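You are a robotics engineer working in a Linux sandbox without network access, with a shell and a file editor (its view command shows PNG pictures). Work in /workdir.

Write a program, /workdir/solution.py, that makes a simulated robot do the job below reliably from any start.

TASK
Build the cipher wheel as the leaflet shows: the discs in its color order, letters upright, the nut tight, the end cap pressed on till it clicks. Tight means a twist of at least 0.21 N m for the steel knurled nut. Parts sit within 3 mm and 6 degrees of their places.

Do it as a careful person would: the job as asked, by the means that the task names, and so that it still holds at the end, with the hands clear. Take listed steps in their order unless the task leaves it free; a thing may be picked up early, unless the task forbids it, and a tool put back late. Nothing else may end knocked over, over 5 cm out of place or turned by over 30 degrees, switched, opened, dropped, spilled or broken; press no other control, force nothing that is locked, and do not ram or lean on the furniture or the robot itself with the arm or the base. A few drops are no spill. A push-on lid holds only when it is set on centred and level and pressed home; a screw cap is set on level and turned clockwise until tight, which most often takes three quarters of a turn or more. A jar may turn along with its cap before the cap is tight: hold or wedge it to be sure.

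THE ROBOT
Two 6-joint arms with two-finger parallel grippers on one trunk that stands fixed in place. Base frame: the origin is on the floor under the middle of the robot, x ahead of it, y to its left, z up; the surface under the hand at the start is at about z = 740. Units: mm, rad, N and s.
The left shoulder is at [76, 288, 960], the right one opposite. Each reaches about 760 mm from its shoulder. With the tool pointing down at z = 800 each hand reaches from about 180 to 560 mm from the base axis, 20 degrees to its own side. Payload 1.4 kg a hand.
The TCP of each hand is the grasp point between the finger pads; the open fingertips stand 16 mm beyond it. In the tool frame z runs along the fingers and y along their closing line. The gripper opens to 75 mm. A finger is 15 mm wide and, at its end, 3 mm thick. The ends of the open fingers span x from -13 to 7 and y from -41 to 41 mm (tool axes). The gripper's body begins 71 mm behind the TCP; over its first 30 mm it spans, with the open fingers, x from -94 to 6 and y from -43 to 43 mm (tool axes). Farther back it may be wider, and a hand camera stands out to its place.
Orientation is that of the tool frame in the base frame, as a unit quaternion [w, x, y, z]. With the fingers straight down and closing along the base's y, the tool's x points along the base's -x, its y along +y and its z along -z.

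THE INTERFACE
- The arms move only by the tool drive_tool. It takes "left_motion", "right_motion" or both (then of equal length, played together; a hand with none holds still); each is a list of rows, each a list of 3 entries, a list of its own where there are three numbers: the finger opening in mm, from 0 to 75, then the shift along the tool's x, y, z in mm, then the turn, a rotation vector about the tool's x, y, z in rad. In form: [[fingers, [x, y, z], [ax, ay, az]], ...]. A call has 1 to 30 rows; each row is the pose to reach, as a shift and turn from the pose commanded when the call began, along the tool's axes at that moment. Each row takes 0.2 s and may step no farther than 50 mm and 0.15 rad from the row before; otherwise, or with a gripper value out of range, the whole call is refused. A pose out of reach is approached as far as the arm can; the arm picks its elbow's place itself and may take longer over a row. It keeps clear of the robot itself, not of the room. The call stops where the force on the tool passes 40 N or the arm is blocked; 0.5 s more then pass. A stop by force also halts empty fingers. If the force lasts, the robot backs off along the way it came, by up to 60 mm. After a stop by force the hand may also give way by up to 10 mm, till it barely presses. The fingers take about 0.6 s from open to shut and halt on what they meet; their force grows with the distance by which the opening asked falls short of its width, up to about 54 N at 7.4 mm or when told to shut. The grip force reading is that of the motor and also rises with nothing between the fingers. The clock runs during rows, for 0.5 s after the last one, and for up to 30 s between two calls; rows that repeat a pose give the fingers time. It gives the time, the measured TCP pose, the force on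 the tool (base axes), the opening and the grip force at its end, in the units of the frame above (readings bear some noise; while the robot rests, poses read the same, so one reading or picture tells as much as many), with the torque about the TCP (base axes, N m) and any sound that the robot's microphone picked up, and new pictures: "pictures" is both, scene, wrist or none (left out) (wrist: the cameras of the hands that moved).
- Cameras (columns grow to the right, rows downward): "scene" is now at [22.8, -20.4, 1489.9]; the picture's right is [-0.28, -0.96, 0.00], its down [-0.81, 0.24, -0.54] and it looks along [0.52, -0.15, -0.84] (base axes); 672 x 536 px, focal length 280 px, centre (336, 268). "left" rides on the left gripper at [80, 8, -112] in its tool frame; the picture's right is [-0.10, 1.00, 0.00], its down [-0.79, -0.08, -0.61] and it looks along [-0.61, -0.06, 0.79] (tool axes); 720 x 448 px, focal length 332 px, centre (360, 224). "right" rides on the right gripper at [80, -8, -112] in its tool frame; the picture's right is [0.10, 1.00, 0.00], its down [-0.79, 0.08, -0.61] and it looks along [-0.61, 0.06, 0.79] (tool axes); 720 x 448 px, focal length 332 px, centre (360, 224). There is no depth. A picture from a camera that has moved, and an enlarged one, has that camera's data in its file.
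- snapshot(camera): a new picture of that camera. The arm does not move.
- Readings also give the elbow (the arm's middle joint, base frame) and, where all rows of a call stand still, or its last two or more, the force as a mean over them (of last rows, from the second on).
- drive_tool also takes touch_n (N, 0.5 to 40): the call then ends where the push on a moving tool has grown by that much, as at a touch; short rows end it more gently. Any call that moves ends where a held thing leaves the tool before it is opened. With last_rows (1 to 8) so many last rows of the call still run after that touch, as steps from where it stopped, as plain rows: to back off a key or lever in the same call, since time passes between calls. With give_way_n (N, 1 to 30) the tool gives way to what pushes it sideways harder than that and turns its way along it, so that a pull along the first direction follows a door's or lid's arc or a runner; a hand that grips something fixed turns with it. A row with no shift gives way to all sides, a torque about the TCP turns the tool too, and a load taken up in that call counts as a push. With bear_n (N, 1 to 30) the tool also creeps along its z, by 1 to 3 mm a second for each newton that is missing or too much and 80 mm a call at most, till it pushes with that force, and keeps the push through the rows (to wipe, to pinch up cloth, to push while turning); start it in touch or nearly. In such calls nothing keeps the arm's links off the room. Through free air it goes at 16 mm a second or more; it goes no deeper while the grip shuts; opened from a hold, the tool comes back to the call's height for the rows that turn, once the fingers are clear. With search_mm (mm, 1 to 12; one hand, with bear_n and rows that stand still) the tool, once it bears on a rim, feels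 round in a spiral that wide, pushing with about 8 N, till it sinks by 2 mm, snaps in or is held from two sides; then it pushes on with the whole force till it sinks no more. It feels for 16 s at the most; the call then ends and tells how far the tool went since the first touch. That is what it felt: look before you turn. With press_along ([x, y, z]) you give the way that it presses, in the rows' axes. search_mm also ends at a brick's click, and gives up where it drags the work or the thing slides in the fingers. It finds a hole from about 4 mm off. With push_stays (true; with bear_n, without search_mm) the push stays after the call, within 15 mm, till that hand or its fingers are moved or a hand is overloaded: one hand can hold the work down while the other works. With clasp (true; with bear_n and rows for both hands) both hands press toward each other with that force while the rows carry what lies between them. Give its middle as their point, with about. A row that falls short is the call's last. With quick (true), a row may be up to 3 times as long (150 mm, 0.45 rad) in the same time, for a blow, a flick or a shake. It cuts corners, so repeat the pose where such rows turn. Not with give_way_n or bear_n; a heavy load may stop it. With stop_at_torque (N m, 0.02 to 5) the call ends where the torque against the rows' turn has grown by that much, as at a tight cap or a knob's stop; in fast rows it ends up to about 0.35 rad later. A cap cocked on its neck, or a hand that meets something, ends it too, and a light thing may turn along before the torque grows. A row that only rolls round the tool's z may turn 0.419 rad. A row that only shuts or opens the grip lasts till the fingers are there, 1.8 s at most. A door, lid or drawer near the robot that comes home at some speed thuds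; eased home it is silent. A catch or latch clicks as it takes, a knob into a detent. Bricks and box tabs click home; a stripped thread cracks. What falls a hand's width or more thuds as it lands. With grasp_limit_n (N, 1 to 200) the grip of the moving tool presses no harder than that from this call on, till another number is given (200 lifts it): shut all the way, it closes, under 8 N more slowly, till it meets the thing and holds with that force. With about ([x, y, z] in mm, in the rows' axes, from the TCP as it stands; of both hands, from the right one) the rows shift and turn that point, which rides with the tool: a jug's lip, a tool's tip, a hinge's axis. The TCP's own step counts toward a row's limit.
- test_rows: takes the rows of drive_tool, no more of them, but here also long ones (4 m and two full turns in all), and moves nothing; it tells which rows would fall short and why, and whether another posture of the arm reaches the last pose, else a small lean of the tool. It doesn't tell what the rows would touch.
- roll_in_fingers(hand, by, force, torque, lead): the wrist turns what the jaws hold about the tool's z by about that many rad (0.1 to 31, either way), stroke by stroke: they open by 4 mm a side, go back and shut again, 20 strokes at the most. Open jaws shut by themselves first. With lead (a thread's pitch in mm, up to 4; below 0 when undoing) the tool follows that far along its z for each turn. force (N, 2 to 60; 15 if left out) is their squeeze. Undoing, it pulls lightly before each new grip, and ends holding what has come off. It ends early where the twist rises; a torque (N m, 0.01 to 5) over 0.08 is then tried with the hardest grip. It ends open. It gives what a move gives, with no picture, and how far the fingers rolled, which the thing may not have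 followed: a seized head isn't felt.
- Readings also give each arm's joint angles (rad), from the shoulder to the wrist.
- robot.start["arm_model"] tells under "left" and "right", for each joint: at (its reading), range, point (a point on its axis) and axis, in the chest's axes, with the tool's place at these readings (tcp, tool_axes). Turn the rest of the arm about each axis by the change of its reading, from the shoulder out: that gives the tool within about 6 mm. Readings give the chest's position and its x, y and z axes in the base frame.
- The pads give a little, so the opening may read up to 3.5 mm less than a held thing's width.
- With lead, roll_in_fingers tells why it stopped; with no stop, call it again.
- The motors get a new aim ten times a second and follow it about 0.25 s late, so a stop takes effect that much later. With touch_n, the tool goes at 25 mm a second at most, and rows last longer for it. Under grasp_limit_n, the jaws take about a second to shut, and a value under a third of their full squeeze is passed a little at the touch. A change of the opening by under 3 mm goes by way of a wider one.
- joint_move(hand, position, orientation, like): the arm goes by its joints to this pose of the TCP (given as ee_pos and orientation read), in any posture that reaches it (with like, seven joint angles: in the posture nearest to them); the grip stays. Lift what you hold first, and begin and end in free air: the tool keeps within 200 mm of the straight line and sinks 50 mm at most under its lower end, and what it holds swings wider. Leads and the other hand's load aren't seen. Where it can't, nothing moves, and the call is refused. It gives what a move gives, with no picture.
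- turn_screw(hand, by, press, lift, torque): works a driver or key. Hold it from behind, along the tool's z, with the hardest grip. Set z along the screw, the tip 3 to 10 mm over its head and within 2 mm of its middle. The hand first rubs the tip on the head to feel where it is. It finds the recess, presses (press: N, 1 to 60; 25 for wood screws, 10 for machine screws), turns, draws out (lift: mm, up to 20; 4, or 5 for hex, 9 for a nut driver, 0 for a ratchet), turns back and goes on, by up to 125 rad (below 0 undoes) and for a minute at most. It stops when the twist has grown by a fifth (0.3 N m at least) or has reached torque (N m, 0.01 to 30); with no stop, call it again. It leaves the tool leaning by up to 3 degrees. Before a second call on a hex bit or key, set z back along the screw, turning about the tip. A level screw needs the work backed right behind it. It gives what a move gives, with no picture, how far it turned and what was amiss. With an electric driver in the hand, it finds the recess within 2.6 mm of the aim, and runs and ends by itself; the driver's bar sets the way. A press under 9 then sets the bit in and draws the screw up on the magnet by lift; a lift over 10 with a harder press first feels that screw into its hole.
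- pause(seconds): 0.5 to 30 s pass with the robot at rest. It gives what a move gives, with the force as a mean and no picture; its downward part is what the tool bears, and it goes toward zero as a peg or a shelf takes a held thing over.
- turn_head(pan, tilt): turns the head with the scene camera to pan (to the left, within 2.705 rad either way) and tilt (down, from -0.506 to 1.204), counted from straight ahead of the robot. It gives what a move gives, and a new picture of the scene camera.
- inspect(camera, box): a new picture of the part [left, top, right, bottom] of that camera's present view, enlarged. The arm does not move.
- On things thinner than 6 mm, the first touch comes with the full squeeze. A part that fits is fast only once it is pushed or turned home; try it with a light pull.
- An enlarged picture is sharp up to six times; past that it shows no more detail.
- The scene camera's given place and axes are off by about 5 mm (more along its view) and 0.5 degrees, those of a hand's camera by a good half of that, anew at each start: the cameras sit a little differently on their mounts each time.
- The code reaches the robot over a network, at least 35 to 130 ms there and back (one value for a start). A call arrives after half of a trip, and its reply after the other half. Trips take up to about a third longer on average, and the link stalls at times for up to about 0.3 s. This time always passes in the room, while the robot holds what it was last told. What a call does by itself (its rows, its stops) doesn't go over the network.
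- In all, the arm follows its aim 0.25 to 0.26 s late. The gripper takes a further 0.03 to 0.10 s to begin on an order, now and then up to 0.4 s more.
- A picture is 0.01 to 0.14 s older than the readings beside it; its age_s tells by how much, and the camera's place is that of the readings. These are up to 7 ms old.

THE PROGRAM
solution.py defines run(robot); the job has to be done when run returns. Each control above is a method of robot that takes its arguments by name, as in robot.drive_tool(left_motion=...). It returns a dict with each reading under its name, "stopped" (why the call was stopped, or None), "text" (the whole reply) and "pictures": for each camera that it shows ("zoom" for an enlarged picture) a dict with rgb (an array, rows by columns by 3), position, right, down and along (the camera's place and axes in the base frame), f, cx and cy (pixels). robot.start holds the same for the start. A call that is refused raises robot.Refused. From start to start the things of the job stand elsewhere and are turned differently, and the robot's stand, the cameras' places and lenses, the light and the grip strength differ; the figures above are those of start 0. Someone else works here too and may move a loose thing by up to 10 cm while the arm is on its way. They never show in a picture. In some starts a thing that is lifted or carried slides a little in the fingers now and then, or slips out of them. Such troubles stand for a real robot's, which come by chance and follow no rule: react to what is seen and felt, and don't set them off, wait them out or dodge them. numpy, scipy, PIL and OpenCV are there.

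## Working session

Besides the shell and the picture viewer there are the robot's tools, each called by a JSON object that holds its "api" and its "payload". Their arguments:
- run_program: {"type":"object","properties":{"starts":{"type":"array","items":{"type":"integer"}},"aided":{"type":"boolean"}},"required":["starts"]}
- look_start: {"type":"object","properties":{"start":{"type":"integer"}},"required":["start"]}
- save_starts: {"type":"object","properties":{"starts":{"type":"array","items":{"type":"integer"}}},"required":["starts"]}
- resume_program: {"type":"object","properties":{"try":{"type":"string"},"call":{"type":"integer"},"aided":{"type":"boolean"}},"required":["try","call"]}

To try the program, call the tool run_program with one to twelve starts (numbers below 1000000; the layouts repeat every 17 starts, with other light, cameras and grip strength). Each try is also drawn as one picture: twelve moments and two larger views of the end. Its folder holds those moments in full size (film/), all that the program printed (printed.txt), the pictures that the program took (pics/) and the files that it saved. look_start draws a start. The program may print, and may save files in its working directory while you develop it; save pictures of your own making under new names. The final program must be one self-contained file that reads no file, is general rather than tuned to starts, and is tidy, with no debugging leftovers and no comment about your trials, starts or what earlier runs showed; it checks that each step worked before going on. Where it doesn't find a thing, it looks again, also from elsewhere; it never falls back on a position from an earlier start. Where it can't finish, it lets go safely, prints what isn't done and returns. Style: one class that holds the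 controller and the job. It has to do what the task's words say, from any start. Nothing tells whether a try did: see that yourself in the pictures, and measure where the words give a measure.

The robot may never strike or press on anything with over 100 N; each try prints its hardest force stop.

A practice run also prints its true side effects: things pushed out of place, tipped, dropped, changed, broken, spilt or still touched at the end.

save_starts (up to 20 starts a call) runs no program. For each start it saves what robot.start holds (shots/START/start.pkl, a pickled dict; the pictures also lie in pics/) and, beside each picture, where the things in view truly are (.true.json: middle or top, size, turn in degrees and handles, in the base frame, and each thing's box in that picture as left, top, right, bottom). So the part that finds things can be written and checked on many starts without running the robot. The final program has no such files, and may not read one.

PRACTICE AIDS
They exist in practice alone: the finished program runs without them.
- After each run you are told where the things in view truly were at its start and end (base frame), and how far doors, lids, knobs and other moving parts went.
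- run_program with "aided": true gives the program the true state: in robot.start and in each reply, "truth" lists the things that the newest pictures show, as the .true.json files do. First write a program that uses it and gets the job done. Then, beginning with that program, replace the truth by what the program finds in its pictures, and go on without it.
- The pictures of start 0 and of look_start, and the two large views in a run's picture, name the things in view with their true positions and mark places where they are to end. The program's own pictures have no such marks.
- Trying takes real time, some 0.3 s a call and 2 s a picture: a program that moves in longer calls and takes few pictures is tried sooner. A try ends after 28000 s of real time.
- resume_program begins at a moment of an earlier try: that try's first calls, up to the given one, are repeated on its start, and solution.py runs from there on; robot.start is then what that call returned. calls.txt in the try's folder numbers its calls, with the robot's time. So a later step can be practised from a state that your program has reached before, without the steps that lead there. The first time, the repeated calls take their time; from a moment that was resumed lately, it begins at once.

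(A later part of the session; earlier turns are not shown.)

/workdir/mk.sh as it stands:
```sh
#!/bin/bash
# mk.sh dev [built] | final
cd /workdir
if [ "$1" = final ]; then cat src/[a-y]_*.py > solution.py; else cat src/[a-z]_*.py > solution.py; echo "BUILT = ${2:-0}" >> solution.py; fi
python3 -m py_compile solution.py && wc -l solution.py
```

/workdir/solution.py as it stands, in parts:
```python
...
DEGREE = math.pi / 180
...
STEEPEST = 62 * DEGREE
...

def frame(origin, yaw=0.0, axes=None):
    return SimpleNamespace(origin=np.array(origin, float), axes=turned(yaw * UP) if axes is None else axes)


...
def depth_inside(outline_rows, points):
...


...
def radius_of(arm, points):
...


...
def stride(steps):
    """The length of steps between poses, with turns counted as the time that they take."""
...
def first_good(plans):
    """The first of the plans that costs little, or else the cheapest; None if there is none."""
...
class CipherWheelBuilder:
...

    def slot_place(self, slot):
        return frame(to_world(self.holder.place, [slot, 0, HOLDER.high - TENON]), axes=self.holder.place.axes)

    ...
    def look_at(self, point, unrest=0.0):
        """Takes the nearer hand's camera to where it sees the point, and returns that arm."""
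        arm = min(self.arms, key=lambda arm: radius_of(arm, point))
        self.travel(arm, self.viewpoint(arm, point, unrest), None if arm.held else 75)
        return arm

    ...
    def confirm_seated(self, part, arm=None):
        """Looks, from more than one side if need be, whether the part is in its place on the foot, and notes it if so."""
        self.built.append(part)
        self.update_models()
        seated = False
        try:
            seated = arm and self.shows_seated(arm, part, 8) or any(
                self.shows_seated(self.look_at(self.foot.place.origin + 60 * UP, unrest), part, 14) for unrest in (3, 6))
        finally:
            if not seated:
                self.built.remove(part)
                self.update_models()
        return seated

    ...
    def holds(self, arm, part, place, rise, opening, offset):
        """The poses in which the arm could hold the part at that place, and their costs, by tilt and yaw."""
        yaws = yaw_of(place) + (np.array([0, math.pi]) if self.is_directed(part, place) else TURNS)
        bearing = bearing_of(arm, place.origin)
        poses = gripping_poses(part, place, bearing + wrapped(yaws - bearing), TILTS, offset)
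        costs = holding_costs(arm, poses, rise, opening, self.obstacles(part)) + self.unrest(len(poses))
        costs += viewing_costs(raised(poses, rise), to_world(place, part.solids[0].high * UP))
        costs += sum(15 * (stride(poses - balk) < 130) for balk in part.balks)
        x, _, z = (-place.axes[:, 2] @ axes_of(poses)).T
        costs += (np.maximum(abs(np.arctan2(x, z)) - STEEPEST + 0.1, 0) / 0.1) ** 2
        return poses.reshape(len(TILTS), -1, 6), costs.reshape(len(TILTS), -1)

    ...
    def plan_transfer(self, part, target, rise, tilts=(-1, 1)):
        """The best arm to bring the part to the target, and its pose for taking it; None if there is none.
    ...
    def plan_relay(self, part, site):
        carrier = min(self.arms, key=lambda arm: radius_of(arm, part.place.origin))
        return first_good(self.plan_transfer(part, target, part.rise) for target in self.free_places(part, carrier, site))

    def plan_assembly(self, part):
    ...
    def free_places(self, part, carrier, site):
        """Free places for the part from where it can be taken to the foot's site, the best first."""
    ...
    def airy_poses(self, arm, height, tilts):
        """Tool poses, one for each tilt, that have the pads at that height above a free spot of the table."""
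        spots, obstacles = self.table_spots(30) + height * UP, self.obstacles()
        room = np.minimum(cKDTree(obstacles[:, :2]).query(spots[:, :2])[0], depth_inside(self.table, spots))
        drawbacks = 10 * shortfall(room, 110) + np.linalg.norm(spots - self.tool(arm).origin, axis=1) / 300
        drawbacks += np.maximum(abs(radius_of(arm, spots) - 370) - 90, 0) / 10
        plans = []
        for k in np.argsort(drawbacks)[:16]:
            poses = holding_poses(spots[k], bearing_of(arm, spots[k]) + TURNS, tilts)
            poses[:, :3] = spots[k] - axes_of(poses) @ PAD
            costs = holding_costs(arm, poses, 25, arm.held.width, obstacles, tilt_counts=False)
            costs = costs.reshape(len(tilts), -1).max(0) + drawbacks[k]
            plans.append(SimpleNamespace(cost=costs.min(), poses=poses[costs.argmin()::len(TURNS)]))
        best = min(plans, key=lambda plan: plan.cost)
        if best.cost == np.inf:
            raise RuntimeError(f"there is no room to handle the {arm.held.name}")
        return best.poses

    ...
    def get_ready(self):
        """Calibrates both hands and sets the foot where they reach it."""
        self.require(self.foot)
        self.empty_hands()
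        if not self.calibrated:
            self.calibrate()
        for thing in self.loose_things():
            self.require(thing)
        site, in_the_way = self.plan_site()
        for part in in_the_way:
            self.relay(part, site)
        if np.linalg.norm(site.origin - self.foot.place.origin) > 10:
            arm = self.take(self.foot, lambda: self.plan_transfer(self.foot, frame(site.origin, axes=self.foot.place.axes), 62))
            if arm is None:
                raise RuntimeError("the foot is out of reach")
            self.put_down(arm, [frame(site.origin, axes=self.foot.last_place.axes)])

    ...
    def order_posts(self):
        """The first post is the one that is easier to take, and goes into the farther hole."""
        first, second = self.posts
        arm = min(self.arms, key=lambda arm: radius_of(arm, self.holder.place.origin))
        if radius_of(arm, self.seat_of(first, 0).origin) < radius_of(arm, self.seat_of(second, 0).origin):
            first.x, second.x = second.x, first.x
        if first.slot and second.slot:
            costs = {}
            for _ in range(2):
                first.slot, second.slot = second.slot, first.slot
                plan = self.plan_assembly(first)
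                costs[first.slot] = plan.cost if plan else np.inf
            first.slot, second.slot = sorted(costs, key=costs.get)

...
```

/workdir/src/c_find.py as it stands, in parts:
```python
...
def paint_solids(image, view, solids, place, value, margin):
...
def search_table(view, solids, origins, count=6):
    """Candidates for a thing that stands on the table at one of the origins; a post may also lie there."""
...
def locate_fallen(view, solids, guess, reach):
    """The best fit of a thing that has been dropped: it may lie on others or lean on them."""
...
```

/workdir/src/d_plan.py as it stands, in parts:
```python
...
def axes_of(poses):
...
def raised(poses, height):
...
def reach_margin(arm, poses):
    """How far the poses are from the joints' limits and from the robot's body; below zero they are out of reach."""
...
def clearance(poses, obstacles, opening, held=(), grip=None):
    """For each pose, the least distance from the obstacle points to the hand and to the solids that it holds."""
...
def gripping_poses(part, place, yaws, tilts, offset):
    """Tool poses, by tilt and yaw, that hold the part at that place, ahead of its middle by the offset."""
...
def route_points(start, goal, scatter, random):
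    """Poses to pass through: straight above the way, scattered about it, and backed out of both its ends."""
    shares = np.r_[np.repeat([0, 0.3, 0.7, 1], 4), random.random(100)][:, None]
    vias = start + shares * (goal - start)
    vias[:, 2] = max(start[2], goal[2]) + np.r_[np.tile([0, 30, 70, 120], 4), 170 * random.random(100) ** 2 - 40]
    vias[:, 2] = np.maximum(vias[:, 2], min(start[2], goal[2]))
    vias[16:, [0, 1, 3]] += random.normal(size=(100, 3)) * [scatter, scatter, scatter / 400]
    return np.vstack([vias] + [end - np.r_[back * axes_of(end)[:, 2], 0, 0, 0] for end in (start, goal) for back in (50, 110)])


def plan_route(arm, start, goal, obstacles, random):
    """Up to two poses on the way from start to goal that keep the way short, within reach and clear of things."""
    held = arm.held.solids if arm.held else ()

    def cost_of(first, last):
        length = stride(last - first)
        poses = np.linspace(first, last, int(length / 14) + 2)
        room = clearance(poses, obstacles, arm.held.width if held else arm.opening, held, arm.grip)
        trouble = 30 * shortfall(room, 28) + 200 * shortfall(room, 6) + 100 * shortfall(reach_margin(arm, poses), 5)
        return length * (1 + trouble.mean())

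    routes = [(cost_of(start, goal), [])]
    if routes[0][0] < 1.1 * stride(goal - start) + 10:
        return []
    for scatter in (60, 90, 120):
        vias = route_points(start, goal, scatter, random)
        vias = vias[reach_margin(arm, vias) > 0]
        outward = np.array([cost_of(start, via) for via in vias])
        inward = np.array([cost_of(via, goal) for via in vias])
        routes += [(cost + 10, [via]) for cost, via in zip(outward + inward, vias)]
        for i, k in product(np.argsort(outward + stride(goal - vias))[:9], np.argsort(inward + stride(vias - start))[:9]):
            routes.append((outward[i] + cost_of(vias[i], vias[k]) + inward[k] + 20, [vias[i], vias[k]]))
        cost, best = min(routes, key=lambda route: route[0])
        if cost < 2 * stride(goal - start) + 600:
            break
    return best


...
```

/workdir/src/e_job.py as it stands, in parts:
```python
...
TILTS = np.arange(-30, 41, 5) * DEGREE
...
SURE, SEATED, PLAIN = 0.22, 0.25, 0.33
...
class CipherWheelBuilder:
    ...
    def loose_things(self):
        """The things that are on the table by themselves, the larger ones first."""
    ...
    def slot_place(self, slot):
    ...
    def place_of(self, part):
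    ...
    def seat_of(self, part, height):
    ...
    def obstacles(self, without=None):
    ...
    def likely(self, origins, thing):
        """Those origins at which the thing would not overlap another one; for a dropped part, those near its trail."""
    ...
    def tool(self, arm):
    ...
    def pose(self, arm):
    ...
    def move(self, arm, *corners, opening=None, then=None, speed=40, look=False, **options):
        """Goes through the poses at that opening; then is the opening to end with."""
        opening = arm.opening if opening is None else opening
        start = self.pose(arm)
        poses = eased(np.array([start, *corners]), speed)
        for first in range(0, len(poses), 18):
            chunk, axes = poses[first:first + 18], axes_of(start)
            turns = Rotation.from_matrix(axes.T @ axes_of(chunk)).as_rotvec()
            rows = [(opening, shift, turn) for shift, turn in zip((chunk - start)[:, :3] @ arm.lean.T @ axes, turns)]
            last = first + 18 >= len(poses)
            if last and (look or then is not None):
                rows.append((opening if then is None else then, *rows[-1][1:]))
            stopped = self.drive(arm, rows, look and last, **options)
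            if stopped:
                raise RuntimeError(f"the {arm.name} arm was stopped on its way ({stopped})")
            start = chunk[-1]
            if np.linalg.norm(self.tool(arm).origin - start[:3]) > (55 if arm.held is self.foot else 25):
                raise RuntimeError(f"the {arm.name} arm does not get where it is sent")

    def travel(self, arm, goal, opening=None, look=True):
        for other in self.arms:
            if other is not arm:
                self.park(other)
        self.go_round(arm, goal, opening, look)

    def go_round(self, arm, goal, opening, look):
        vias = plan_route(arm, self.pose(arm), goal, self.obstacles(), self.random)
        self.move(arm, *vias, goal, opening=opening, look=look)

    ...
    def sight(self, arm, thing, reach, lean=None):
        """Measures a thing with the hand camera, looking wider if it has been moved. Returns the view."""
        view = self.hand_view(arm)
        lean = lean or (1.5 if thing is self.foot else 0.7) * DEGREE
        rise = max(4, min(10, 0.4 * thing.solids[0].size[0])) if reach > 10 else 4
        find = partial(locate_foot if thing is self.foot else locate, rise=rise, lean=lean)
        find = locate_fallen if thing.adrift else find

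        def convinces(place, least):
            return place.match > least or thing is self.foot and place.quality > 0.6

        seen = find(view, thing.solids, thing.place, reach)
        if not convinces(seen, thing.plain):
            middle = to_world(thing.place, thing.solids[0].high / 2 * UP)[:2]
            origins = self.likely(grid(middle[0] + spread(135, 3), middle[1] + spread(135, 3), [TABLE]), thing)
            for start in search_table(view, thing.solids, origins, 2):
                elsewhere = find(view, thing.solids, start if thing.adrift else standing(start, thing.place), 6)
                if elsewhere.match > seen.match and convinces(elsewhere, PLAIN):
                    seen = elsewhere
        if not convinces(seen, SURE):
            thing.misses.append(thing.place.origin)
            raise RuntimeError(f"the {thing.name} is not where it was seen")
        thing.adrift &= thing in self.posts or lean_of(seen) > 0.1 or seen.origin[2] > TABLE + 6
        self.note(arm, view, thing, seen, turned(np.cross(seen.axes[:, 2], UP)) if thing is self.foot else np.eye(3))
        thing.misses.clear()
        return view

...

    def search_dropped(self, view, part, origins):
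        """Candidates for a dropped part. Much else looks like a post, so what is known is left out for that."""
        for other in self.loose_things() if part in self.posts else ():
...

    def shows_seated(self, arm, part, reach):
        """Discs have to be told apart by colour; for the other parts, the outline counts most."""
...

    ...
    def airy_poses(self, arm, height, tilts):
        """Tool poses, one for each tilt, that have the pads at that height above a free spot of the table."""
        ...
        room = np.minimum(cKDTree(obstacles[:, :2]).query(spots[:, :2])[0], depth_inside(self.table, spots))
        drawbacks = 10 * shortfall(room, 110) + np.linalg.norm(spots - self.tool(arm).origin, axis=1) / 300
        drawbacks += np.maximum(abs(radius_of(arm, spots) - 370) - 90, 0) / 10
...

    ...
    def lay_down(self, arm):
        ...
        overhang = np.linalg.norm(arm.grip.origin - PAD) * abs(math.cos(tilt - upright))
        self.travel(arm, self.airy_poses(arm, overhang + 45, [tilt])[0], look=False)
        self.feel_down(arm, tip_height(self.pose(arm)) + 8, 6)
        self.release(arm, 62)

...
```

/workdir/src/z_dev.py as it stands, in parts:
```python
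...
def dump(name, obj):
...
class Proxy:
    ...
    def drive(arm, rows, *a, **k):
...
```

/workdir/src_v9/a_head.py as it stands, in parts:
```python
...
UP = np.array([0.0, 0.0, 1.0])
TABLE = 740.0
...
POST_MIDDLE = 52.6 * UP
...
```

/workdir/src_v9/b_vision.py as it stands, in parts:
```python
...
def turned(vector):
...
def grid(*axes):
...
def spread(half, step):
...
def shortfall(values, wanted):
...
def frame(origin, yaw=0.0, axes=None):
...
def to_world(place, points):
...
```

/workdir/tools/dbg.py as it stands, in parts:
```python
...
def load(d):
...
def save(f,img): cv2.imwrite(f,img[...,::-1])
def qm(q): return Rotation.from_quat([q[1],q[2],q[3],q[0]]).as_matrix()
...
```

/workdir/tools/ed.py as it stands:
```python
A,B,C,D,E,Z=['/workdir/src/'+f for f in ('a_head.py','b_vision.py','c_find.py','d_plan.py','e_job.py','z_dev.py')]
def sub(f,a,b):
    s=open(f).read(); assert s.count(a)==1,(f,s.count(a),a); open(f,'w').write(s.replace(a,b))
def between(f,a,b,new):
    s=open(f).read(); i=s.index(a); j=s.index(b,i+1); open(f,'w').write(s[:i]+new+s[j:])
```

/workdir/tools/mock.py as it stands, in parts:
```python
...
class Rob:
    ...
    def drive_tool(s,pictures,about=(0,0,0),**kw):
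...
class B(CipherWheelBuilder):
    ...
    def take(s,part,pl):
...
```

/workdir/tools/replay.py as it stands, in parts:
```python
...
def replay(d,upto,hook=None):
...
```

```bash
cd /workdir; grep -n -B7 -A3 '!!' runs/035_start3004/log.txt | grep -v search_table | sed -e 's/  */ /g; s/ M \[[^]]*\]//; s/^[0-9]*[-:]//' | cut -c1-150 | sed -n 12,62p; echo; tail -22 runs/035_start3003/log.txt | grep -v search_table | sed -e 's/  */ /g; s/ M \[[^]]*\]//' | cut -c1-130
```

```text
-
 29 73.7 showing -0.05 0.0s
 29 73.7 - fetch first post
 29 73.7 - require first post
 29 73.7 plan right cost 113.8 tilt 25 take yaw 6
 29 73.7 plan right cost 14.8 tilt 30 take yaw 6
 29 73.7 plan left cost 13.3 tilt 30 take yaw 6
 30 78.4 drive l 17 [398.1 41.9 839. ] gap 29.9 F [-0.9, -1.0, 0.0] stopped in row 15 (left hand): the force on the tool passed its limit at 40 N (the
 30 78.4 !! fetch the left arm was stopped on its way (stopped in row 15 (left hand): the force on the tool passed its limit at 40 N (the readings are
 30 78.4 == back_off
 31 79.4 drive l 1 [398.8 41.3 839.8] gap 38.0 F [-0.7, 0.7, 0.2] 
 32 80.7 drive l 3 [398.4 41.9 864. ] gap 38.0 F [1.0, -0.1, -0.4] 
-
 38 96.5 showing 0.10 0.0s
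 38 96.5 - fetch first post
 38 96.5 - require first post
 38 96.5 plan left cost 23.4 tilt 30 take yaw 7
 38 96.5 plan right cost 141.7 tilt 30 take yaw 7
 38 96.5 plan left cost 24.6 tilt 30 take yaw 7
 39 101.4 drive l 15 [452.3 17.6 821.2] gap 31.1 F [-3.4, 11.5, 29.0] 
 39 101.4 !! fetch the left arm does not get where it is sent
 39 101.4 == back_off
 40 102.2 drive l 1 [452.8 13.9 820. ] gap 40.2 F [-3.9, 8.7, 26.5] 
 41 103.4 drive l 3 [450.2 4.1 824.9] gap 39.5 F [1.4, 4.4, 5.0] 
 41 103.4 == survey
 42 108.4 drive l 18 [161.4 412.6 903.8] gap 39.0 F [3.3, 2.3, 5.3] 
 42 108.4 !! survey the left arm does not get where it is sent
 42 108.4 == back_off
 43 109.4 drive l 1 [161. 413.5 903.4] gap 47.1 F [3.8, 3.3, 4.7] 
 44 110.6 drive l 3 [161.7 412.5 927.8] gap 47.1 F [-0.4, 0.3, -0.6] 
-
 92 279.5 hangs at -81.78236021538854 tool tilt -4.958198001884682 [([437.0, -118.0, 782.0], 77, 95.0), ([385.0, -164.0, 799.0], 0, 90.0)]
 92 279.5 - lay_down right
 93 282.1 drive r 7 [ 466.9 -120.9 801.1] gap 12.9 F [0.4, 1.0, -0.4] 
 94 284.9 drive r 10 {'touch_n': 6} [ 466.8 -121.1 757.8] gap 12.9 F [0.3, 0.7, 0.7] TOUCH row 10 
 94 284.9 - release right
 95 285.9 drive r 1 [ 468.1 -121.2 758.3] gap 19.8 F [0.6, 0.3, 0.3] 
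 96 287.5 drive r 5 [ 468.8 -123.3 819.3] gap 19.8 F [0.0, 0.9, -1.0] 
 96 287.5 !! fetch no hand brings the first post to the foot
 96 287.5 == back_off
 97 288.6 drive r 1 [ 469.1 -124.1 819.5] gap 27.8 F [1.0, -0.5, -0.7] 
 98 289.7 drive r 3 [ 468.7 -123.3 843.7] gap 27.8 F [-0.6, -0.6, 0.0] 

252 738.8 locate_foot m 0.23 e 0.63 q 0.75 d [-0.8 1.8 0. ] yaw 0.4 lean [-0.1 -0. ] 0.1s
252 738.8 OVER est [ 1.4 -1.5 23.6] true [ 0.1 -0.1 21. ] tilt 1 ERR [ 0.2 -1. 2.6]
253 739.9 drive r 2 [396. -88.2 865. ] gap 13.0 F [2.0, 1.0, -1.4] 
253 739.9 fit_held_post q 0.78 d [0. 0.1 0. ] rot [-0.1 0.1 -0. ] 0.0s
253 739.9 locate_foot m 0.24 e 0.65 q 0.77 d [ 0.2 -0. 0.6] yaw -0.1 lean [-0. -0.] 0.1s
253 739.9 OVER est [ 1.3 0.6 22.9] true [ 0.1 1.9 21. ] tilt 1 ERR [ 0.1 -1. 1.9]
254 741.1 drive r 2 [394.5 -89.5 863.3] gap 13.0 F [1.3, 0.2, -1.6] 
254 741.1 fit_held_post q 0.76 d [ 0. 0.1 -0. ] rot [-0.1 0.1 -0. ] 0.0s
254 741.1 locate_foot m 0.24 e 0.66 q 0.81 d [-0.1 -0.2 -0.1] yaw 0.0 lean [-0. 0.] 0.1s
254 741.1 OVER est [-0.6 -0.9 21.3] true [-1.9 0.9 19. ] tilt 1 ERR [ 0.5 -1.3 2.3]
254 741.1 - lower_in right second post
255 742.6 drive r 5 {'touch_n': 5} [394.9 -89.2 857.7] gap 13.0 F [-0.9, -0.9, -1.3] TOUCH row 4 
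256 743.9 drive r 3 {'touch_n': 9} [395. -89.6 850.8] gap 13.0 F [-0.2, -0.6, 0.0] TOUCH row 3 
256 743.9 - release right
257 745.3 drive r 1 [394.3 -88.8 850.7] gap 19.7 F [0.0, -0.4, 0.1] 
258 746.7 drive r 4 [395.3 -89. 888.6] gap 19.7 F [0.7, -0.5, -0.2] 
258 746.7 - confirm_seated second post right
258 746.7 locate_foot m 0.38 e 0.58 q 0.72 d [ 0.4 -1.3 0.1] yaw -0.3 lean [-0. 0.4] 0.5s
258 746.7 showing 0.60 0.0s
259 751.6 drive r 18 [ 211.9 -387.9 961. ] gap 19.7 F [-0.3, -0.2, -1.1] 
260 753.2 drive r 5 [ 157.4 -440.3 949.5] gap 19.7 F [-0.1, -0.4, -0.5] 
260 753.2 END cpu 270
```

```bash
cd /workdir; grep '!!\|== add\|hangs\|swung\|- lay_down\|- swivel\|showing\|plan \|fallen_post' runs/035_start3003/log.txt | awk '!(/fallen_post/ && $1==p) {print} /fallen_post/{p=$1}' | sed -e 's/  */ /g; s/\(\.[0-9]\)[0-9]*/\1/g; s/, (\[40[0-9].0, -24.*//; s/ from \[[^]]*\]//' | cut -d' ' -f1,2,4- | cut -c1-135 | head -100
```

```text
 15 == add first post
 15 plan right cost 0.7 tilt 5 take yaw 8
 15 plan right cost 0.7 tilt 5 take yaw 8
 15 plan right cost 0.7 tilt 5 take yaw 8
 21 !! peek the first post has slipped out of the fingers
 28 == add first post
 29 showing 0.0 0.0s
 30 showing -0.0 0.0s
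 30 plan right cost 75.5 tilt 0 take yaw -0
 30 plan right cost 79.0 tilt 15 take yaw -0
 30 plan right cost 74.1 tilt 0 take yaw -0
 31 locate_fallen_post m 0.7 to [ 438.9 -254.8 762.2] axis [ 95.1 -7.2 -30. ] true [([409.0, -199.0, 799.0], 0, 88.0), ([447.0, -251.0,
 35 - swivel right
 35 hangs at 106.9 tool tilt 0.1 [([409.0, -199.0, 799.0], 0, 88.0), ([448.0, -250.0, 783.0], 104, 83.0)]
 36 find_swung_post len 91 edges 0.8 alpha 108.2 5.5s
 36 hangs at 108.1 tool tilt 24.4 [([409.0, -199.0, 799.0], 0, 88.0), ([464.0, -197.0, 895.0], 81, 108.0)]
 36 - lay_down right
 41 locate_fallen_post m 0.5 to [ 466.4 -212.3 742.5] axis [81.4 58. -1.9] true [([409.0, -199.0, 799.0], 0, 88.0), ([476.0, -208.0, 74
 41 plan right cost 101.3 tilt 0 take yaw 35
 41 plan right cost 98.6 tilt -10 take yaw 35
 41 plan right cost 98.8 tilt -10 take yaw 35
 42 locate_fallen_post m 0.3 to [ 483.6 -204.5 767.2] axis [-70. -44.1 56.1] true [([420.0, -217.0, 798.0], 25, 86.0), ([476.0, -208.0,
 43 !! grasp the right arm was stopped on its way (stopped in row 3 (right hand): the held thing left the tool; the commanded pose is n
 49 == add first post
 49 plan right cost 106.4 tilt -5 take yaw 36
 49 plan right cost 45.3 tilt 0 take yaw 36
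 49 plan right cost 46.7 tilt 0 take yaw 36
 51 locate_fallen_post m 0.0 to [ 456.3 -193.8 769. ] axis [67.1 74.1 -2.2] true [([437.0, -238.0, 799.0], 15, 81.0), ([530.0, -266.0, 
 51 plan right cost 1225.1 tilt 10 take yaw 46
 52 locate_fallen_post m 0.7 to [ 526.8 -268.2 751.4] axis [74.9 66.3 -1.3] true [([437.0, -238.0, 799.0], 15, 81.0), ([530.0, -266.0, 
 56 - swivel right
 56 hangs at 99.5 tool tilt 10.1 [([437.0, -238.0, 799.0], 15, 81.0), ([528.0, -267.0, 775.0], 90, -50.0)]
 57 find_swung_post len 91 edges 0.8 alpha 101.9 5.7s
 57 hangs at 101.8 tool tilt 24.6 [([437.0, -238.0, 799.0], 15, 81.0), ([472.0, -196.0, 892.0], 75, 8.0)]
 57 - lay_down right
 62 locate_fallen_post m 0.2 to [ 447.1 -201.7 746.8] axis [97. 24.4 0.1] true [([437.0, -238.0, 799.0], 15, 81.0), ([471.0, -191.0, 74
 63 locate_fallen_post m 0.4 to [ 463.5 -197.2 742.9] axis [96.6 25.9 -2. ] true [([437.0, -238.0, 799.0], 15, 81.0), ([471.0, -191.0, 
 63 plan right cost 100.5 tilt -5 take yaw 21
 63 plan right cost 165.1 tilt -15 take yaw 21
 63 plan right cost 98.0 tilt -5 take yaw 21
 64 locate_fallen_post m 0.5 to [ 465.7 -198. 758.2] axis [ 94.5 27.9 -17.2] true [([437.0, -238.0, 799.0], 15, 81.0), ([471.0, -191.0,
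 64 plan right cost 137.6 tilt 0 take yaw 16
 65 locate_fallen_post m 0.6 to [ 464.6 -195.5 752.3] axis [ 95.6 27.2 -10.5] true [([437.0, -238.0, 799.0], 15, 81.0), ([471.0, -191.0
 69 - swivel right
 69 hangs at 95.8 tool tilt 0.0 [([437.0, -238.0, 799.0], 14, 81.0), ([472.0, -190.0, 771.0], 90, 105.0)]
 70 find_swung_post len 90 edges 0.8 alpha 93.0 5.7s
 70 hangs at 93.0 tool tilt 24.6 [([437.0, -238.0, 799.0], 14, 81.0), ([474.0, -194.0, 891.0], 65, 27.0)]
 70 - lay_down right
 75 locate_fallen_post m 0.4 to [ 471.3 -206.1 758.3] axis [ 59.3 71.8 -36.6] true [([435.0, -237.0, 799.0], 12, 79.0), ([481.0, -213.0
 76 locate_fallen_post m 0.6 to [ 469.7 -217.4 742.5] axis [60.6 79.3 -6.7] true [([435.0, -237.0, 799.0], 12, 79.0), ([481.0, -213.0, 
 76 plan right cost 101.8 tilt -5 take yaw 53
 76 plan right cost 164.0 tilt -5 take yaw 53
 76 plan right cost 102.3 tilt -5 take yaw 53
 77 locate_fallen_post m 0.6 to [ 479.5 -217.8 744.4] axis [57.7 81.3 7.7] true [([435.0, -237.0, 799.0], 12, 79.0), ([481.0, -213.0, 7
 77 plan right cost 39.5 tilt 0 take yaw 55
 78 locate_fallen_post m 0.7 to [ 478.7 -218.4 750.7] axis [58. 81.2 6. ] true [([435.0, -237.0, 799.0], 12, 79.0), ([481.0, -213.0, 74
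 82 - swivel right
 82 hangs at 87.0 tool tilt -0.0 [([435.0, -237.0, 799.0], 12, 79.0), ([482.0, -212.0, 774.0], 90, 144.0)]
 83 find_swung_post len 87 edges 0.7 alpha 93.0 5.6s
 83 hangs at 92.9 tool tilt 24.6 [([435.0, -237.0, 799.0], 12, 79.0), ([475.0, -191.0, 885.0], 65, 43.0)]
 83 - lay_down right
 87 !! fetch no hand brings the first post to the foot
 94 == add first post
 94 plan right cost 75.0 tilt 0 take yaw 54
 94 plan right cost 107.6 tilt -5 take yaw 54
 94 plan right cost 73.4 tilt 0 take yaw 54
 96 locate_fallen_post m 0.7 to [ 485.3 -214.1 740. ] axis [58. 81.4 0.4] true [([435.0, -237.0, 799.0], 12, 79.0), ([485.0, -211.0, 74
 99 !! grasp the fingers do not get down beside the first post
106 326.3 add first post
106 326.3 right cost 92.9 tilt 0 take yaw 54
106 326.3 right cost 121.1 tilt -5 take yaw 54
106 326.3 right cost 95.0 tilt 0 take yaw 54
108 335.8 m 0.7 to [ 483.7 -214.5 747.8] axis [57.7 80.3 14.9] true [([435.0, -237.0, 799.0], 12, 79.0), ([485.0, -211.0, 747.0], 90, 1
112 343.8 swivel right
112 343.8 at 80.0 tool tilt -0.0 [([435.0, -237.0, 799.0], 12, 79.0), ([486.0, -212.0, 773.0], 90, 144.0)]
113 347.4 len 93 edges 0.8 alpha 85.7 5.8s
113 347.4 at 85.6 tool tilt 24.1 [([435.0, -237.0, 799.0], 12, 79.0), ([472.0, -194.0, 877.0], 65, 40.0)]
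113 347.4 lay_down right
118 366.4 m 0.3 to [ 649.6 -288.8 746.4] axis [-4.5 99.8 4.5] true [([435.0, -237.0, 799.0], 12, 79.0), ([506.0, -188.0, 747.0], 90, -1
118 366.4 right cost 15.5 tilt 20 take yaw -81
118 366.4 right cost 106.2 tilt 15 take yaw -81
118 366.4 right cost 15.6 tilt 30 take yaw -81
119 376.4 m 0.6 to [ 501.9 -195.9 753.8] axis [-13.5 99.1 -2.5] true [([435.0, -237.0, 799.0], 12, 79.0), ([506.0, -188.0, 747.0], 90, 
123 384.9 swivel right
132 408.5 at 16.8 tool tilt 15.2 [([435.0, -237.0, 799.0], 12, 79.0), ([284.0, -120.0, 820.0], 16, -56.0)]
133 413.4 len 92 edges 0.7 alpha -0.8 5.4s
133 413.4 at -0.7 tool tilt 24.5 [([435.0, -237.0, 799.0], 12, 79.0), ([514.0, -177.0, 865.0], 26, -156.0)]
140 432.1 0.5 0.0s
140 432.1 add second post
140 432.1 right cost 0.5 tilt 5 take yaw 5
145 443.1 grasp the fingers have not closed on the second post
151 449.8 add second post
151 449.8 right cost 2.7 tilt 10 take yaw -3
152 456.3 m 0.4 to [ 428.1 -242.5 801.5] axis [ 14.7 -18.4 97.2] true [([437.0, -238.0, 799.0], 14, 78.0), ([392.0, -5.0, 800.0], 0, -4
152 456.3 right cost 4.7 tilt 0 take yaw -51
153 462.6 m 0.5 to [ 424.3 -238.7 801.7] axis [ 19. -18.6 96.4] true [([437.0, -238.0, 799.0], 14, 78.0), ([392.0, -5.0, 800.0], 0, -43
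158 477.6 peek the second post has slipped out of the fingers
164 485.3 add second post
165 491.4 -0.0 0.0s
166 494.7 -0.0 0.0s
```

```bash
cd /workdir; python3 - <<'E'
exec(open('/workdir/tools/dbg.py').read())
log=load('runs/035_start3004')
for n in (30,39):
    prev=log[n-1][2]; R=qm(prev['left_orientation']); p=np.array(prev['left_ee_pos']); rows=log[n][3]['left_motion']
    print(n,p,[tuple(int(v) for v in np.round(p+R@r[1])) for r in rows[::2]+rows[-1:]], 'elbow',log[n][2]['left_elbow'], log[n][2]['left_ee_pos'])
E
grep fallen_post runs/035_start3004/log.txt | head -1 | sed 's/  */ /g' | cut -c1-220; python3 tools/raw.py 035_start3004 27 39 38; python3 -c "
from PIL import Image
im=Image.open('/workdir/view/p1.png'); im.resize((1440,299)).save('/workdir/view/p1.png')"
```

```text
30 [346.3  79.6 969.9] [(340, 93, 969), (317, 148, 965), (294, 202, 961), (298, 200, 952), (332, 147, 915), (366, 94, 878), (400, 41, 842), (434, -11, 805), (441, -22, 798), (441, -22, 798)] elbow [182.5, 187.7, 1181.6] [398.1, 41.9, 839.0]
39 [329.2  21.3 974.3] [(340, 36, 974), (383, 93, 975), (426, 151, 975), (436, 149, 962), (442, 96, 911), (447, 42, 860), (453, -11, 809), (454, -21, 798), (454, -21, 798)] elbow [224.2, 142.5, 1124.0] [452.3, 17.6, 821.2]
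 52 132.0 locate_fallen_post m 0.68 from [485.8 -45. 746.8] to [493.5 -40.1 758.5] axis [-96.6 -11.7 22.9] true [([496.0, -33.0, 757.0], 103, 68.0), ([390.0, -165.0, 799.0], 0, 80.0)] 2.8sTraceback (most recent call last):
  File "/workdir/tools/raw.py", line 10, in <module>
    im=cv2.resize(cv2.imread(m[int(a)]),(640,398),interpolation=cv2.INTER_AREA); cv2.putText(im,a,(5,20),0,.7,(0,255,255),2); ims.append(im)
                             ~^^^^^^^^
KeyError: 27
```

View /workdir/view/p1.png

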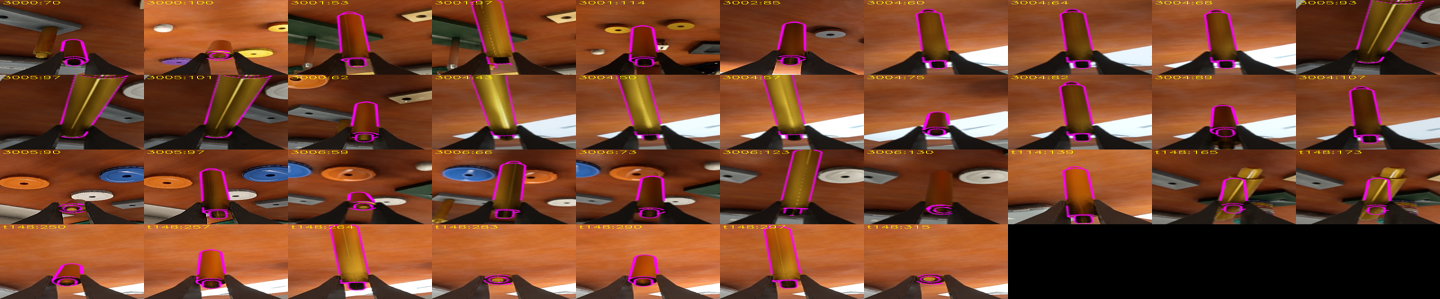

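```bash
cd /workdir; cat > /tmp/r.py <<'E'
exec(open('/workdir/tools/replay.py').read())
inner=plan_route; calls=[]
def plan_route(arm,start,goal,obs,rnd):
    import copy
    r=inner(arm,start,goal,obs,rnd); calls.append((copy.deepcopy(arm),start,goal,obs,r)); return r
b=replay('/workdir/runs/035_start3004',29)
arm,s,g,obs,r=calls[-1]; pickle.dump((dict(vars(arm)),s,g,obs),open('/tmp/route.pkl','wb'))
print(s,g,r,b.foot.place.origin,arm.opening)
pts=[s,*r,g]
for a,c in zip(pts,pts[1:]):
    P=np.linspace(a,c,12); print(np.round(clearance(P,obs,arm.opening)),np.round(reach_margin(arm,P)))
for h in (0,30,60,90,120,170): P=raised(g,h)[None]; print(h,clearance(P,obs,75),clearance(P,obs,30),reach_margin(arm,P))
E
python3 /tmp/r.py 2>&1 | tail -12
```

```text
Trying to put on the first post: the first post has slipped out of the fingers.
[343.21  53.88 973.48  -0.66   0.16  -0.02] [437.59 -47.72 801.13   0.11   0.52   0.  ] [array([286.06, 187.01, 964.32,  -0.13,   0.36,  -0.01])] [416.3    4.04 740.  ] 75.0
[99. 99. 99. 99. 99. 99. 99. 99. 99. 99. 99. 99.] [44. 54. 62. 70. 77. 84. 89. 87. 75. 63. 51. 40.]
[ 99.  99.  99.  96.  94.  60.  30.  12.  21.  24.   3. -13.] [ 40.  62.  85. 109.  92.  75.  64.  76.  71.  83.  73.  52.]
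0 [-13.02] [3.93] [52.47]
30 [-12.19] [10.31] [46.52]
60 [-0.24] [22.26] [38.72]
90 [13.41] [32.14] [29.15]
120 [31.25] [45.49] [17.91]
170 [99.] [99.] [-4.2]
```

```bash
cd /workdir; cat > /tmp/r.py <<'E'
exec(open('/workdir/tools/dbg.py').read())
arm=SimpleNamespace(side=-1,shift=np.zeros(3),lean=np.eye(3))
part=SimpleNamespace(tip=83)
ax=turned(np.radians(-171+90)*UP)@turned([0,math.pi/2,0])
for yaw in (9,99):
  for s in (0,180):
    ax=turned(np.radians(yaw+s)*UP)@turned([0,math.pi/2,0]); pl=frame(np.array([647,-48,747.])-ax@POST_MIDDLE,axes=ax)
    for y in (yaw,yaw-180):
        P=gripping_poses(part,pl,[np.radians(y)],np.radians([20,30,40]),0); print(yaw,s,y,reach_margin(arm,P),reach_margin(arm,raised(P,44)))
E
python3 /tmp/r.py; python3 - <<'E'
exec(open('/workdir/tools/ed.py').read())
sub(D,'def plan_route(arm, start, goal, obstacles, random):','def plan_route(arm, start, goal, opening, obstacles, random):')
sub(D,'arm.held.width if held else arm.opening, held','arm.held.width if held else opening, held')
sub(E,'''        vias = plan_route(arm, self.pose(arm), goal, self.obstacles(), self.random)
''','''        opening = arm.opening if opening is None else opening
        vias = plan_route(arm, self.pose(arm), goal, opening, self.obstacles(), self.random)
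''')
between(D,'    return np.vstack([vias] + [end','def plan_route(','''    exits = [end + np.r_[length * way, 0, 0, 0] for end in (start, goal) for length in (50, 110)
             for way in (UP, -axes_of(end)[:, 2])]
    return np.vstack([vias, *exits])


''')
sub(D,'and backed out of both its ends','and up or back from its ends')
between(E,'            if np.linalg.norm(self.tool(arm).origin - start[:3]) >','    def travel(','''            lag = (self.tool(arm).origin - start[:3]) @ arm.lean.T @ axes_of(start)
            if np.linalg.norm(lag) > (55 if arm.held is self.foot else 25):
                self.drive(arm, [(opening, lag * share, np.zeros(3)) for share in (0.25, 0.5, 0.75, 1)])
                raise RuntimeError(f"the {arm.name} arm does not get where it is sent")

''')
between(E,'    def search_dropped(','    def shows_seated(','''    def hide_lookalikes(self, view, thing):
        """Much else looks like a dropped post, so what is known is left out when one is looked for."""
        for other in self.loose_things() if thing in self.posts else ():
            if other.place and other is not thing:
                paint_solids(view.clear, view, other.solids[other in (self.foot, self.holder):], other.place, 0, 6)

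    def search_dropped(self, view, part, origins):
        self.hide_lookalikes(view, part)
        starts = sorted(search_table(view, part.solids, origins), key=lambda seen: -seen.match)[:2]
        if part in self.posts and self.holder.place:
            starts.append(self.slot_place(part.last_slot))
        found = [locate_fallen(view, part.solids, start, 10) for start in starts]
        return [seen for seen in found if not self.is_taken(part, seen)]

    def is_taken(self, thing, place):
        """Whether the place is that of the axle or of another post, and so not the dropped thing's."""
        others = [self.seat_of(post, 0) if post in self.built else self.holder.place and self.place_of(post)
                  for post in self.posts if post is not thing]
        middle = to_world(place, thing.solids[0].high / 2 * UP)
        return thing.adrift and any(np.hypot(*(middle - other.origin)[:2]) < 17
                                    for other in filter(None, [self.foot.place, *others]))

''')
sub(E,'''            origins = self.likely(grid(middle[0] + spread(135, 3), middle[1] + spread(135, 3), [TABLE]), thing)
''','''            origins = self.likely(grid(middle[0] + spread(135, 3), middle[1] + spread(135, 3), [TABLE]), thing)
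            self.hide_lookalikes(view, thing)
''')
sub(E,'        if not convinces(seen, SURE):\n','        if not convinces(seen, SURE) or self.is_taken(thing, seen):\n')
sub(E,'''        self.travel(arm, self.airy_poses(arm, overhang + 45, [tilt])[0], look=False)
''','''        pose = self.airy_poses(arm, 10, [tilt, TILTS[-1]])[0]
        self.travel(arm, raised(pose, overhang + 35), look=False)
''')
sub(E,'drawbacks = 10 * shortfall(room, 110)','drawbacks = 20 * shortfall(room, 110)')
E
grep '!!\|== add\|showing\|fallen_post\|search_table.*POST' runs/035_start3003/log.txt | awk '$1>=166' | awk '!(/fallen_post/ && $1==p) {print} /fallen_post/{p=$1}' | sed -e 's/  */ /g; s/\.[0-9]\+\([], ]\)/\1/g; s/ from \[[^]]*\]//' | cut -c1-150 | head -20
```

```text
9 0 9 [-105.97  -63.99  -24.55] [-110.32  -67.84  -27.18]
9 0 -171 [-195.71 -236.95 -275.79] [-199.5  -239.9  -277.57]
9 180 9 [-34.93   6.77  45.96] [-39.86   2.36  42.9 ]
9 180 -171 [-168.52 -174.25 -203.65] [-168.52 -174.25 -205.61]
99 0 99 [-112.2  -101.94  -93.92] [-116.78 -106.19  -97.4 ]
99 0 -81 [-140.55 -157.56 -176.8 ] [-144.93 -161.38 -179.65]
99 180 99 [-99.37 -94.44 -92.1 ] [-104.07  -98.77  -95.64]
99 180 -81 [-117.47 -129.97 -145.12] [-122.03 -134.02 -148.22]
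166 494 showing -0 0.0s
167 498 locate_fallen_post m 0 to [ 449 -121. 747] axis [ 98 10 -13] true [([449, -114, 747], 90, -84.0), ([392, -5, 800], 0, -43.0)] 2.5s
177 523 locate_fallen_post m 0 to [ 457 -199. 754] axis [ 93 22 -27] true [([466, -193, 747], 90, -76.0), ([392, -5, 800], 0, -43.0)] 1.5s
178 530 locate_fallen_post m 0 to [ 463 -200 748] axis [-95 -23 19] true [([466, -193, 747], 90, -76.0), ([392, -5, 800], 0, -43.0)] 3.0s
181 537 !! grasp the fingers have not closed on the second post
187 545 == add second post
188 552 locate_fallen_post m 0 to [ 455 -177. 752] axis [-97 -21 7] true [([461, -170, 747], 90, 103.0), ([392, -5, 800], 0, -43.0)] 3.4s
216 626 showing -0 0.0s
217 630 showing -0 0.0s
218 633 showing -0 0.0s
218 633 !! add the second post is not seen in its place
224 640 == add second post
225 647 showing -0 0.0s
226 649 showing -0 0.0s
227 652 locate_fallen_post m 0 to [ 363 -107 758] axis [-97 -3 20] true [([336, -95, 760], 109, 30.0), ([392, -5, 800], 0, -43.0)] 2.9s
228 657 locate_fallen_post m 0 to [ 381 -105 746] axis [-98 -5 14] true [([336, -95, 760], 109, 30.0), ([392, -5, 800], 0, -43.0)] 3.3s
229 662 locate_fallen_post m 0 to [ 397 -100 744] axis [-99 -7 6] true [([336, -95, 760], 109, 30.0), ([392, -5, 800], 0, -43.0)] 3.2s
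232 675 locate_fallen_post m 0 to [ 390 -110 742. ] axis [-99 -1 4] true [([336, -95, 760], 109, 30.0), ([392, -5, 800], 0, -43.0)] 3.1s
235 681 !! grasp the fingers do not get down beside the second post
241 689 == add second post
```

```bash
cd /workdir; cat > tools/lint.py <<'E'
import ast,re,collections,builtins
s=open('/workdir/solution.py').read(); t=ast.parse(s)
names=collections.Counter(re.findall(r'[A-Za-z_]\w*',s))
for n in ast.walk(t):
    if isinstance(n,ast.FunctionDef):
        if names[n.name]<2 and n.name not in('run','__init__'): print('unused def',n.name)
        loads={x.id for x in ast.walk(n) if isinstance(x,ast.Name) and isinstance(x.ctx,ast.Load)}
        st={x.id for x in ast.walk(n) if isinstance(x,ast.Name) and isinstance(x.ctx,ast.Store)}|{a.arg for a in n.args.args}
        for u in st-loads-{'_','self'}: print('unused local',n.name,u)
top={x.id for n in t.body if isinstance(n,ast.Assign) for x in ast.walk(n) if isinstance(x,ast.Name) and isinstance(x.ctx,ast.Store)}
print('unused const',[n for n in top if names[n]<2])
alln={x.id for x in ast.walk(t) if isinstance(x,ast.Name) and isinstance(x.ctx,ast.Store)}|{x.name for x in ast.walk(t) if isinstance(x,(ast.FunctionDef,ast.ClassDef,ast.ExceptHandler))}|{x.arg for x in ast.walk(t) if isinstance(x,ast.arg)}|{(a.asname or a.name) for x in ast.walk(t) if isinstance(x,(ast.Import,ast.ImportFrom)) for a in x.names}
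print('undefined',{x.id for x in ast.walk(t) if isinstance(x,ast.Name)}-alln-set(dir(builtins)))
meth={x.name for x in ast.walk(t) if isinstance(x,ast.FunctionDef)}|{x.attr for x in ast.walk(t) if isinstance(x,ast.Attribute) and isinstance(x.ctx,ast.Store)}
print('no attr',{x.attr for x in ast.walk(t) if isinstance(x,ast.Attribute) and isinstance(x.value,ast.Name) and x.value.id=='self'}-meth)
for i,l in enumerate(s.split('\n')):
    if len(l)>120: print(i+1,len(l),l.strip()[:150])
E
./mk.sh final; python3 tools/lint.py; ./mk.sh dev
```

```text
1938 solution.py
unused const []
undefined set()
no attr set()
772 121 shoulder = np.arctan2(out, up) - np.arccos(np.clip((upper ** 2 + span ** 2 - fore ** 2) / (2 * upper * span), -1, 1))
882 122 for i, k in product(np.argsort(outward + stride(goal - vias))[:9], np.argsort(inward + stride(vias - start))[:9]):
1047 123 self.state = self.robot.drive_tool(**{arm.name + "_motion": rows}, pictures="wrist" if look else "none", **options)
1128 124 found = [seen for view, area in searches for seen in search_table(view, thing.solids, self.likely(area, thing))]
1275 124 found = self.search_dropped(view, thing, origins) if thing.adrift else search_table(view, thing.solids, origins)
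1313 122 """Looks, from more than one side if need be, whether the part is in its place on the foot, and notes it if so."""
1319 121 self.shows_seated(self.look_at(self.foot.place.origin + 60 * UP, unrest), part, 14) for unrest in (3, 6))
1392 124 best = SimpleNamespace(cost=costs.min(), arm=arm, take=poses[choice], take_cost=take[choice], offset=offset)
1397 122 return first_good(self.plan_transfer(part, target, part.rise) for target in self.free_places(part, carrier, site))
1408 124 size, builder = np.hypot(*(part.solids[0].size + (0,))[:2]), min(self.arms, key=lambda a: radius_of(a, site.origin))
1412 124 costs = 10 * (shortfall(room, 40) + shortfall(headroom, 90) + shortfall(depth_inside(self.table, spots) - size, 40))
1413 122 costs += np.maximum(radius_of(carrier, spots) - 490, 0) / 20 + np.maximum(radius_of(builder, spots) - 450, 0) / 20
1426 126 costs += (np.maximum(radii - 470, 0) / 80).sum(0) + np.maximum(radii.min(0) - 460, 0) / 25 + 20 * (radii.min(0) > 505)
1444 122 return frame(sites[best], axes=here.axes), [t for t in self.loose_things()[2:] if best and blocking[t.name][best]]
1630 121 tilt = np.clip(upright - math.copysign(math.pi / 2, upright) * (arm.held in self.posts), -20 * DEGREE, TILTS[-1])
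1731 128 arm = self.take(self.foot, lambda: self.plan_transfer(self.foot, frame(site.origin, axes=self.foot.place.axes), 62))
1815 129 runs, count = ndimage.label((reach_margin(arm, poses) > 5) & (clearance(poses, obstacles, self.nut.opening) > 8))
2080 solution.py
```

```bash
cd /workdir; python3 - <<'E'
exec(open('/workdir/tools/ed.py').read())
sub(B,'''def frame(origin,''','''def surplus(values, limit):
    return np.maximum(values - limit, 0)


def corner_angle(side, other_side, opposite):
    """The angle between two sides of a triangle."""
    return np.arccos(np.clip((side ** 2 + other_side ** 2 - opposite ** 2) / (2 * side * other_side), -1, 1))


def frame(origin,''')
between(D,'    shoulder = np.arctan2(out, up)','    under = ','''    shoulder = np.arctan2(out, up) - corner_angle(upper, span, fore)
    elbow = math.pi + crank - corner_angle(upper, fore, span)
''')
sub(D,'''        for i, k in product(np.argsort(outward + stride(goal - vias))[:9], np.argsort(inward + stride(vias - start))[:9]):
''','''        firsts, seconds = np.argsort(outward + stride(goal - vias)), np.argsort(inward + stride(vias - start))
        for i, k in product(firsts[:9], seconds[:9]):
''')
sub(E,'''        self.state = self.robot.drive_tool(**{arm.name + "_motion": rows}, pictures="wrist" if look else "none", **options)
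''','''        options[arm.name + "_motion"] = rows
        self.state = self.robot.drive_tool(pictures="wrist" if look else "none", **options)
''')
sub(E,'''            found = [seen for view, area in searches for seen in search_table(view, thing.solids, self.likely(area, thing))]
''','''            found = [seen for view, area in searches
                     for seen in search_table(view, thing.solids, self.likely(area, thing))]
''')
sub(E,'''            found = self.search_dropped(view, thing, origins) if thing.adrift else search_table(view, thing.solids, origins)
            best = max(found, key=lambda seen: seen.match, default=None)
''','''            best = max(self.candidates(view, thing, origins), key=lambda seen: seen.match, default=None)
''')
sub(E,'''    def search_dropped(self, view, part, origins):
''','''    def candidates(self, view, part, origins):
        if not part.adrift:
            return search_table(view, part.solids, origins)
''')
sub(E,'''"""Looks, from more than one side if need be, whether the part is in its place on the foot, and notes it if so."""''','''"""Looks, from several sides if need be, whether the part is in its place on the foot, and notes it if so."""''')
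sub(E,'''        seated = False
        try:
            seated = arm and self.shows_seated(arm, part, 8) or any(
                self.shows_seated(self.look_at(self.foot.place.origin + 60 * UP, unrest), part, 14) for unrest in (3, 6))
''','''        seated, middle = False, self.foot.place.origin + 60 * UP
        try:
            seated = arm and self.shows_seated(arm, part, 8) or any(
                self.shows_seated(self.look_at(middle, unrest), part, 14) for unrest in (3, 6))
''')
sub(E,'''take=poses[choice], take_cost=take[choice], offset=offset)''','''take=poses[choice], take_cost=take[choice],
                                       offset=offset)''')
sub(E,'''        return first_good(self.plan_transfer(part, target, part.rise) for target in self.free_places(part, carrier, site))
''','''        targets = self.free_places(part, carrier, site)
        return first_good(self.plan_transfer(part, target, part.rise) for target in targets)
''')
sub(E,'''        carrier = min(self.arms, key=lambda arm: radius_of(arm, part.place.origin))
        targets = self.free_places(part, carrier, site)
''','''        targets = self.free_places(part, self.nearer_arm(part.place.origin), site)
''')
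sub(E,'''min(self.arms, key=lambda a: radius_of(a, site.origin))''','self.nearer_arm(site.origin)')
sub(E,'''min(self.arms, key=lambda arm: radius_of(arm, self.holder.place.origin))''','self.nearer_arm(self.holder.place.origin)')
sub(E,'''min(self.arms, key=lambda arm: radius_of(arm, point))''','self.nearer_arm(point)')
sub(E,'''    def slot_place(''','''    def nearer_arm(self, point):
        return min(self.arms, key=lambda arm: radius_of(arm, point))

    def slot_place(''')
sub(E,'''        costs = 10 * (shortfall(room, 40) + shortfall(headroom, 90) + shortfall(depth_inside(self.table, spots) - size, 40))
        costs += np.maximum(radius_of(carrier, spots) - 490, 0) / 20 + np.maximum(radius_of(builder, spots) - 450, 0) / 20
''','''        border = depth_inside(self.table, spots) - size
        costs = 10 * (shortfall(room, 40) + shortfall(headroom, 90) + shortfall(border, 40))
        costs += (surplus(radius_of(carrier, spots), 490) + surplus(radius_of(builder, spots), 450)) / 20
''')
sub(E,'(np.maximum(radii - 470, 0) / 80).sum(0) + np.maximum(radii.min(0) - 460, 0) / 25','surplus(radii, 470).sum(0) / 80 + surplus(radii.min(0), 460) / 25')
sub(E,'np.maximum(abs(radius_of(arm, spots) - 370) - 90, 0) / 10','surplus(abs(radius_of(arm, spots) - 370), 90) / 10')
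sub(E,'(np.maximum(abs(np.arctan2(x, z)) - STEEPEST + 0.1, 0) / 0.1) ** 2','(surplus(abs(np.arctan2(x, z)), STEEPEST - 0.1) / 0.1) ** 2')
sub(E,'''        return frame(sites[best], axes=here.axes), [t for t in self.loose_things()[2:] if best and blocking[t.name][best]]
''','''        in_the_way = [part for part in self.loose_things()[2:] if best and blocking[part.name][best]]
        return frame(sites[best], axes=here.axes), in_the_way
''')
sub(E,'''        tilt = np.clip(upright - math.copysign(math.pi / 2, upright) * (arm.held in self.posts), -20 * DEGREE, TILTS[-1])
''','''        flat = upright - math.copysign(math.pi / 2, upright) if arm.held in self.posts else upright
        tilt = np.clip(flat, -20 * DEGREE, TILTS[-1])
''')
sub(E,'''            arm = self.take(self.foot, lambda: self.plan_transfer(self.foot, frame(site.origin, axes=self.foot.place.axes), 62))
''','''            foot = self.foot
            arm = self.take(foot, lambda: self.plan_transfer(foot, frame(site.origin, axes=foot.place.axes), 62))
''')
sub(E,'[frame(site.origin, axes=self.foot.last_place.axes)]','[frame(site.origin, axes=foot.last_place.axes)]')
sub(E,'''                runs, count = ndimage.label((reach_margin(arm, poses) > 5) & (clearance(poses, obstacles, self.nut.opening) > 8))
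''','''                free = (reach_margin(arm, poses) > 5) & (clearance(poses, obstacles, self.nut.opening) > 8)
                runs, count = ndimage.label(free)
''')
E
./mk.sh final; python3 tools/lint.py; grep -c 'surplus\b' solution.py; ./mk.sh dev; grep -c search_dropped solution.py; timeout 500 python3 tools/mock.py 4 2>&1 | tail -4 | cut -c1-200
```

```text
1960 solution.py
unused const []
undefined set()
no attr set()
5
2102 solution.py
0
  File "/workdir/tools/mock.py", line 53, in feel_down
    else: room=s.tip_height(arm)
               ^^^^^^^^^^^^
AttributeError: 'B' object has no attribute 'tip_height'. Did you mean: 'nut_height'?
```

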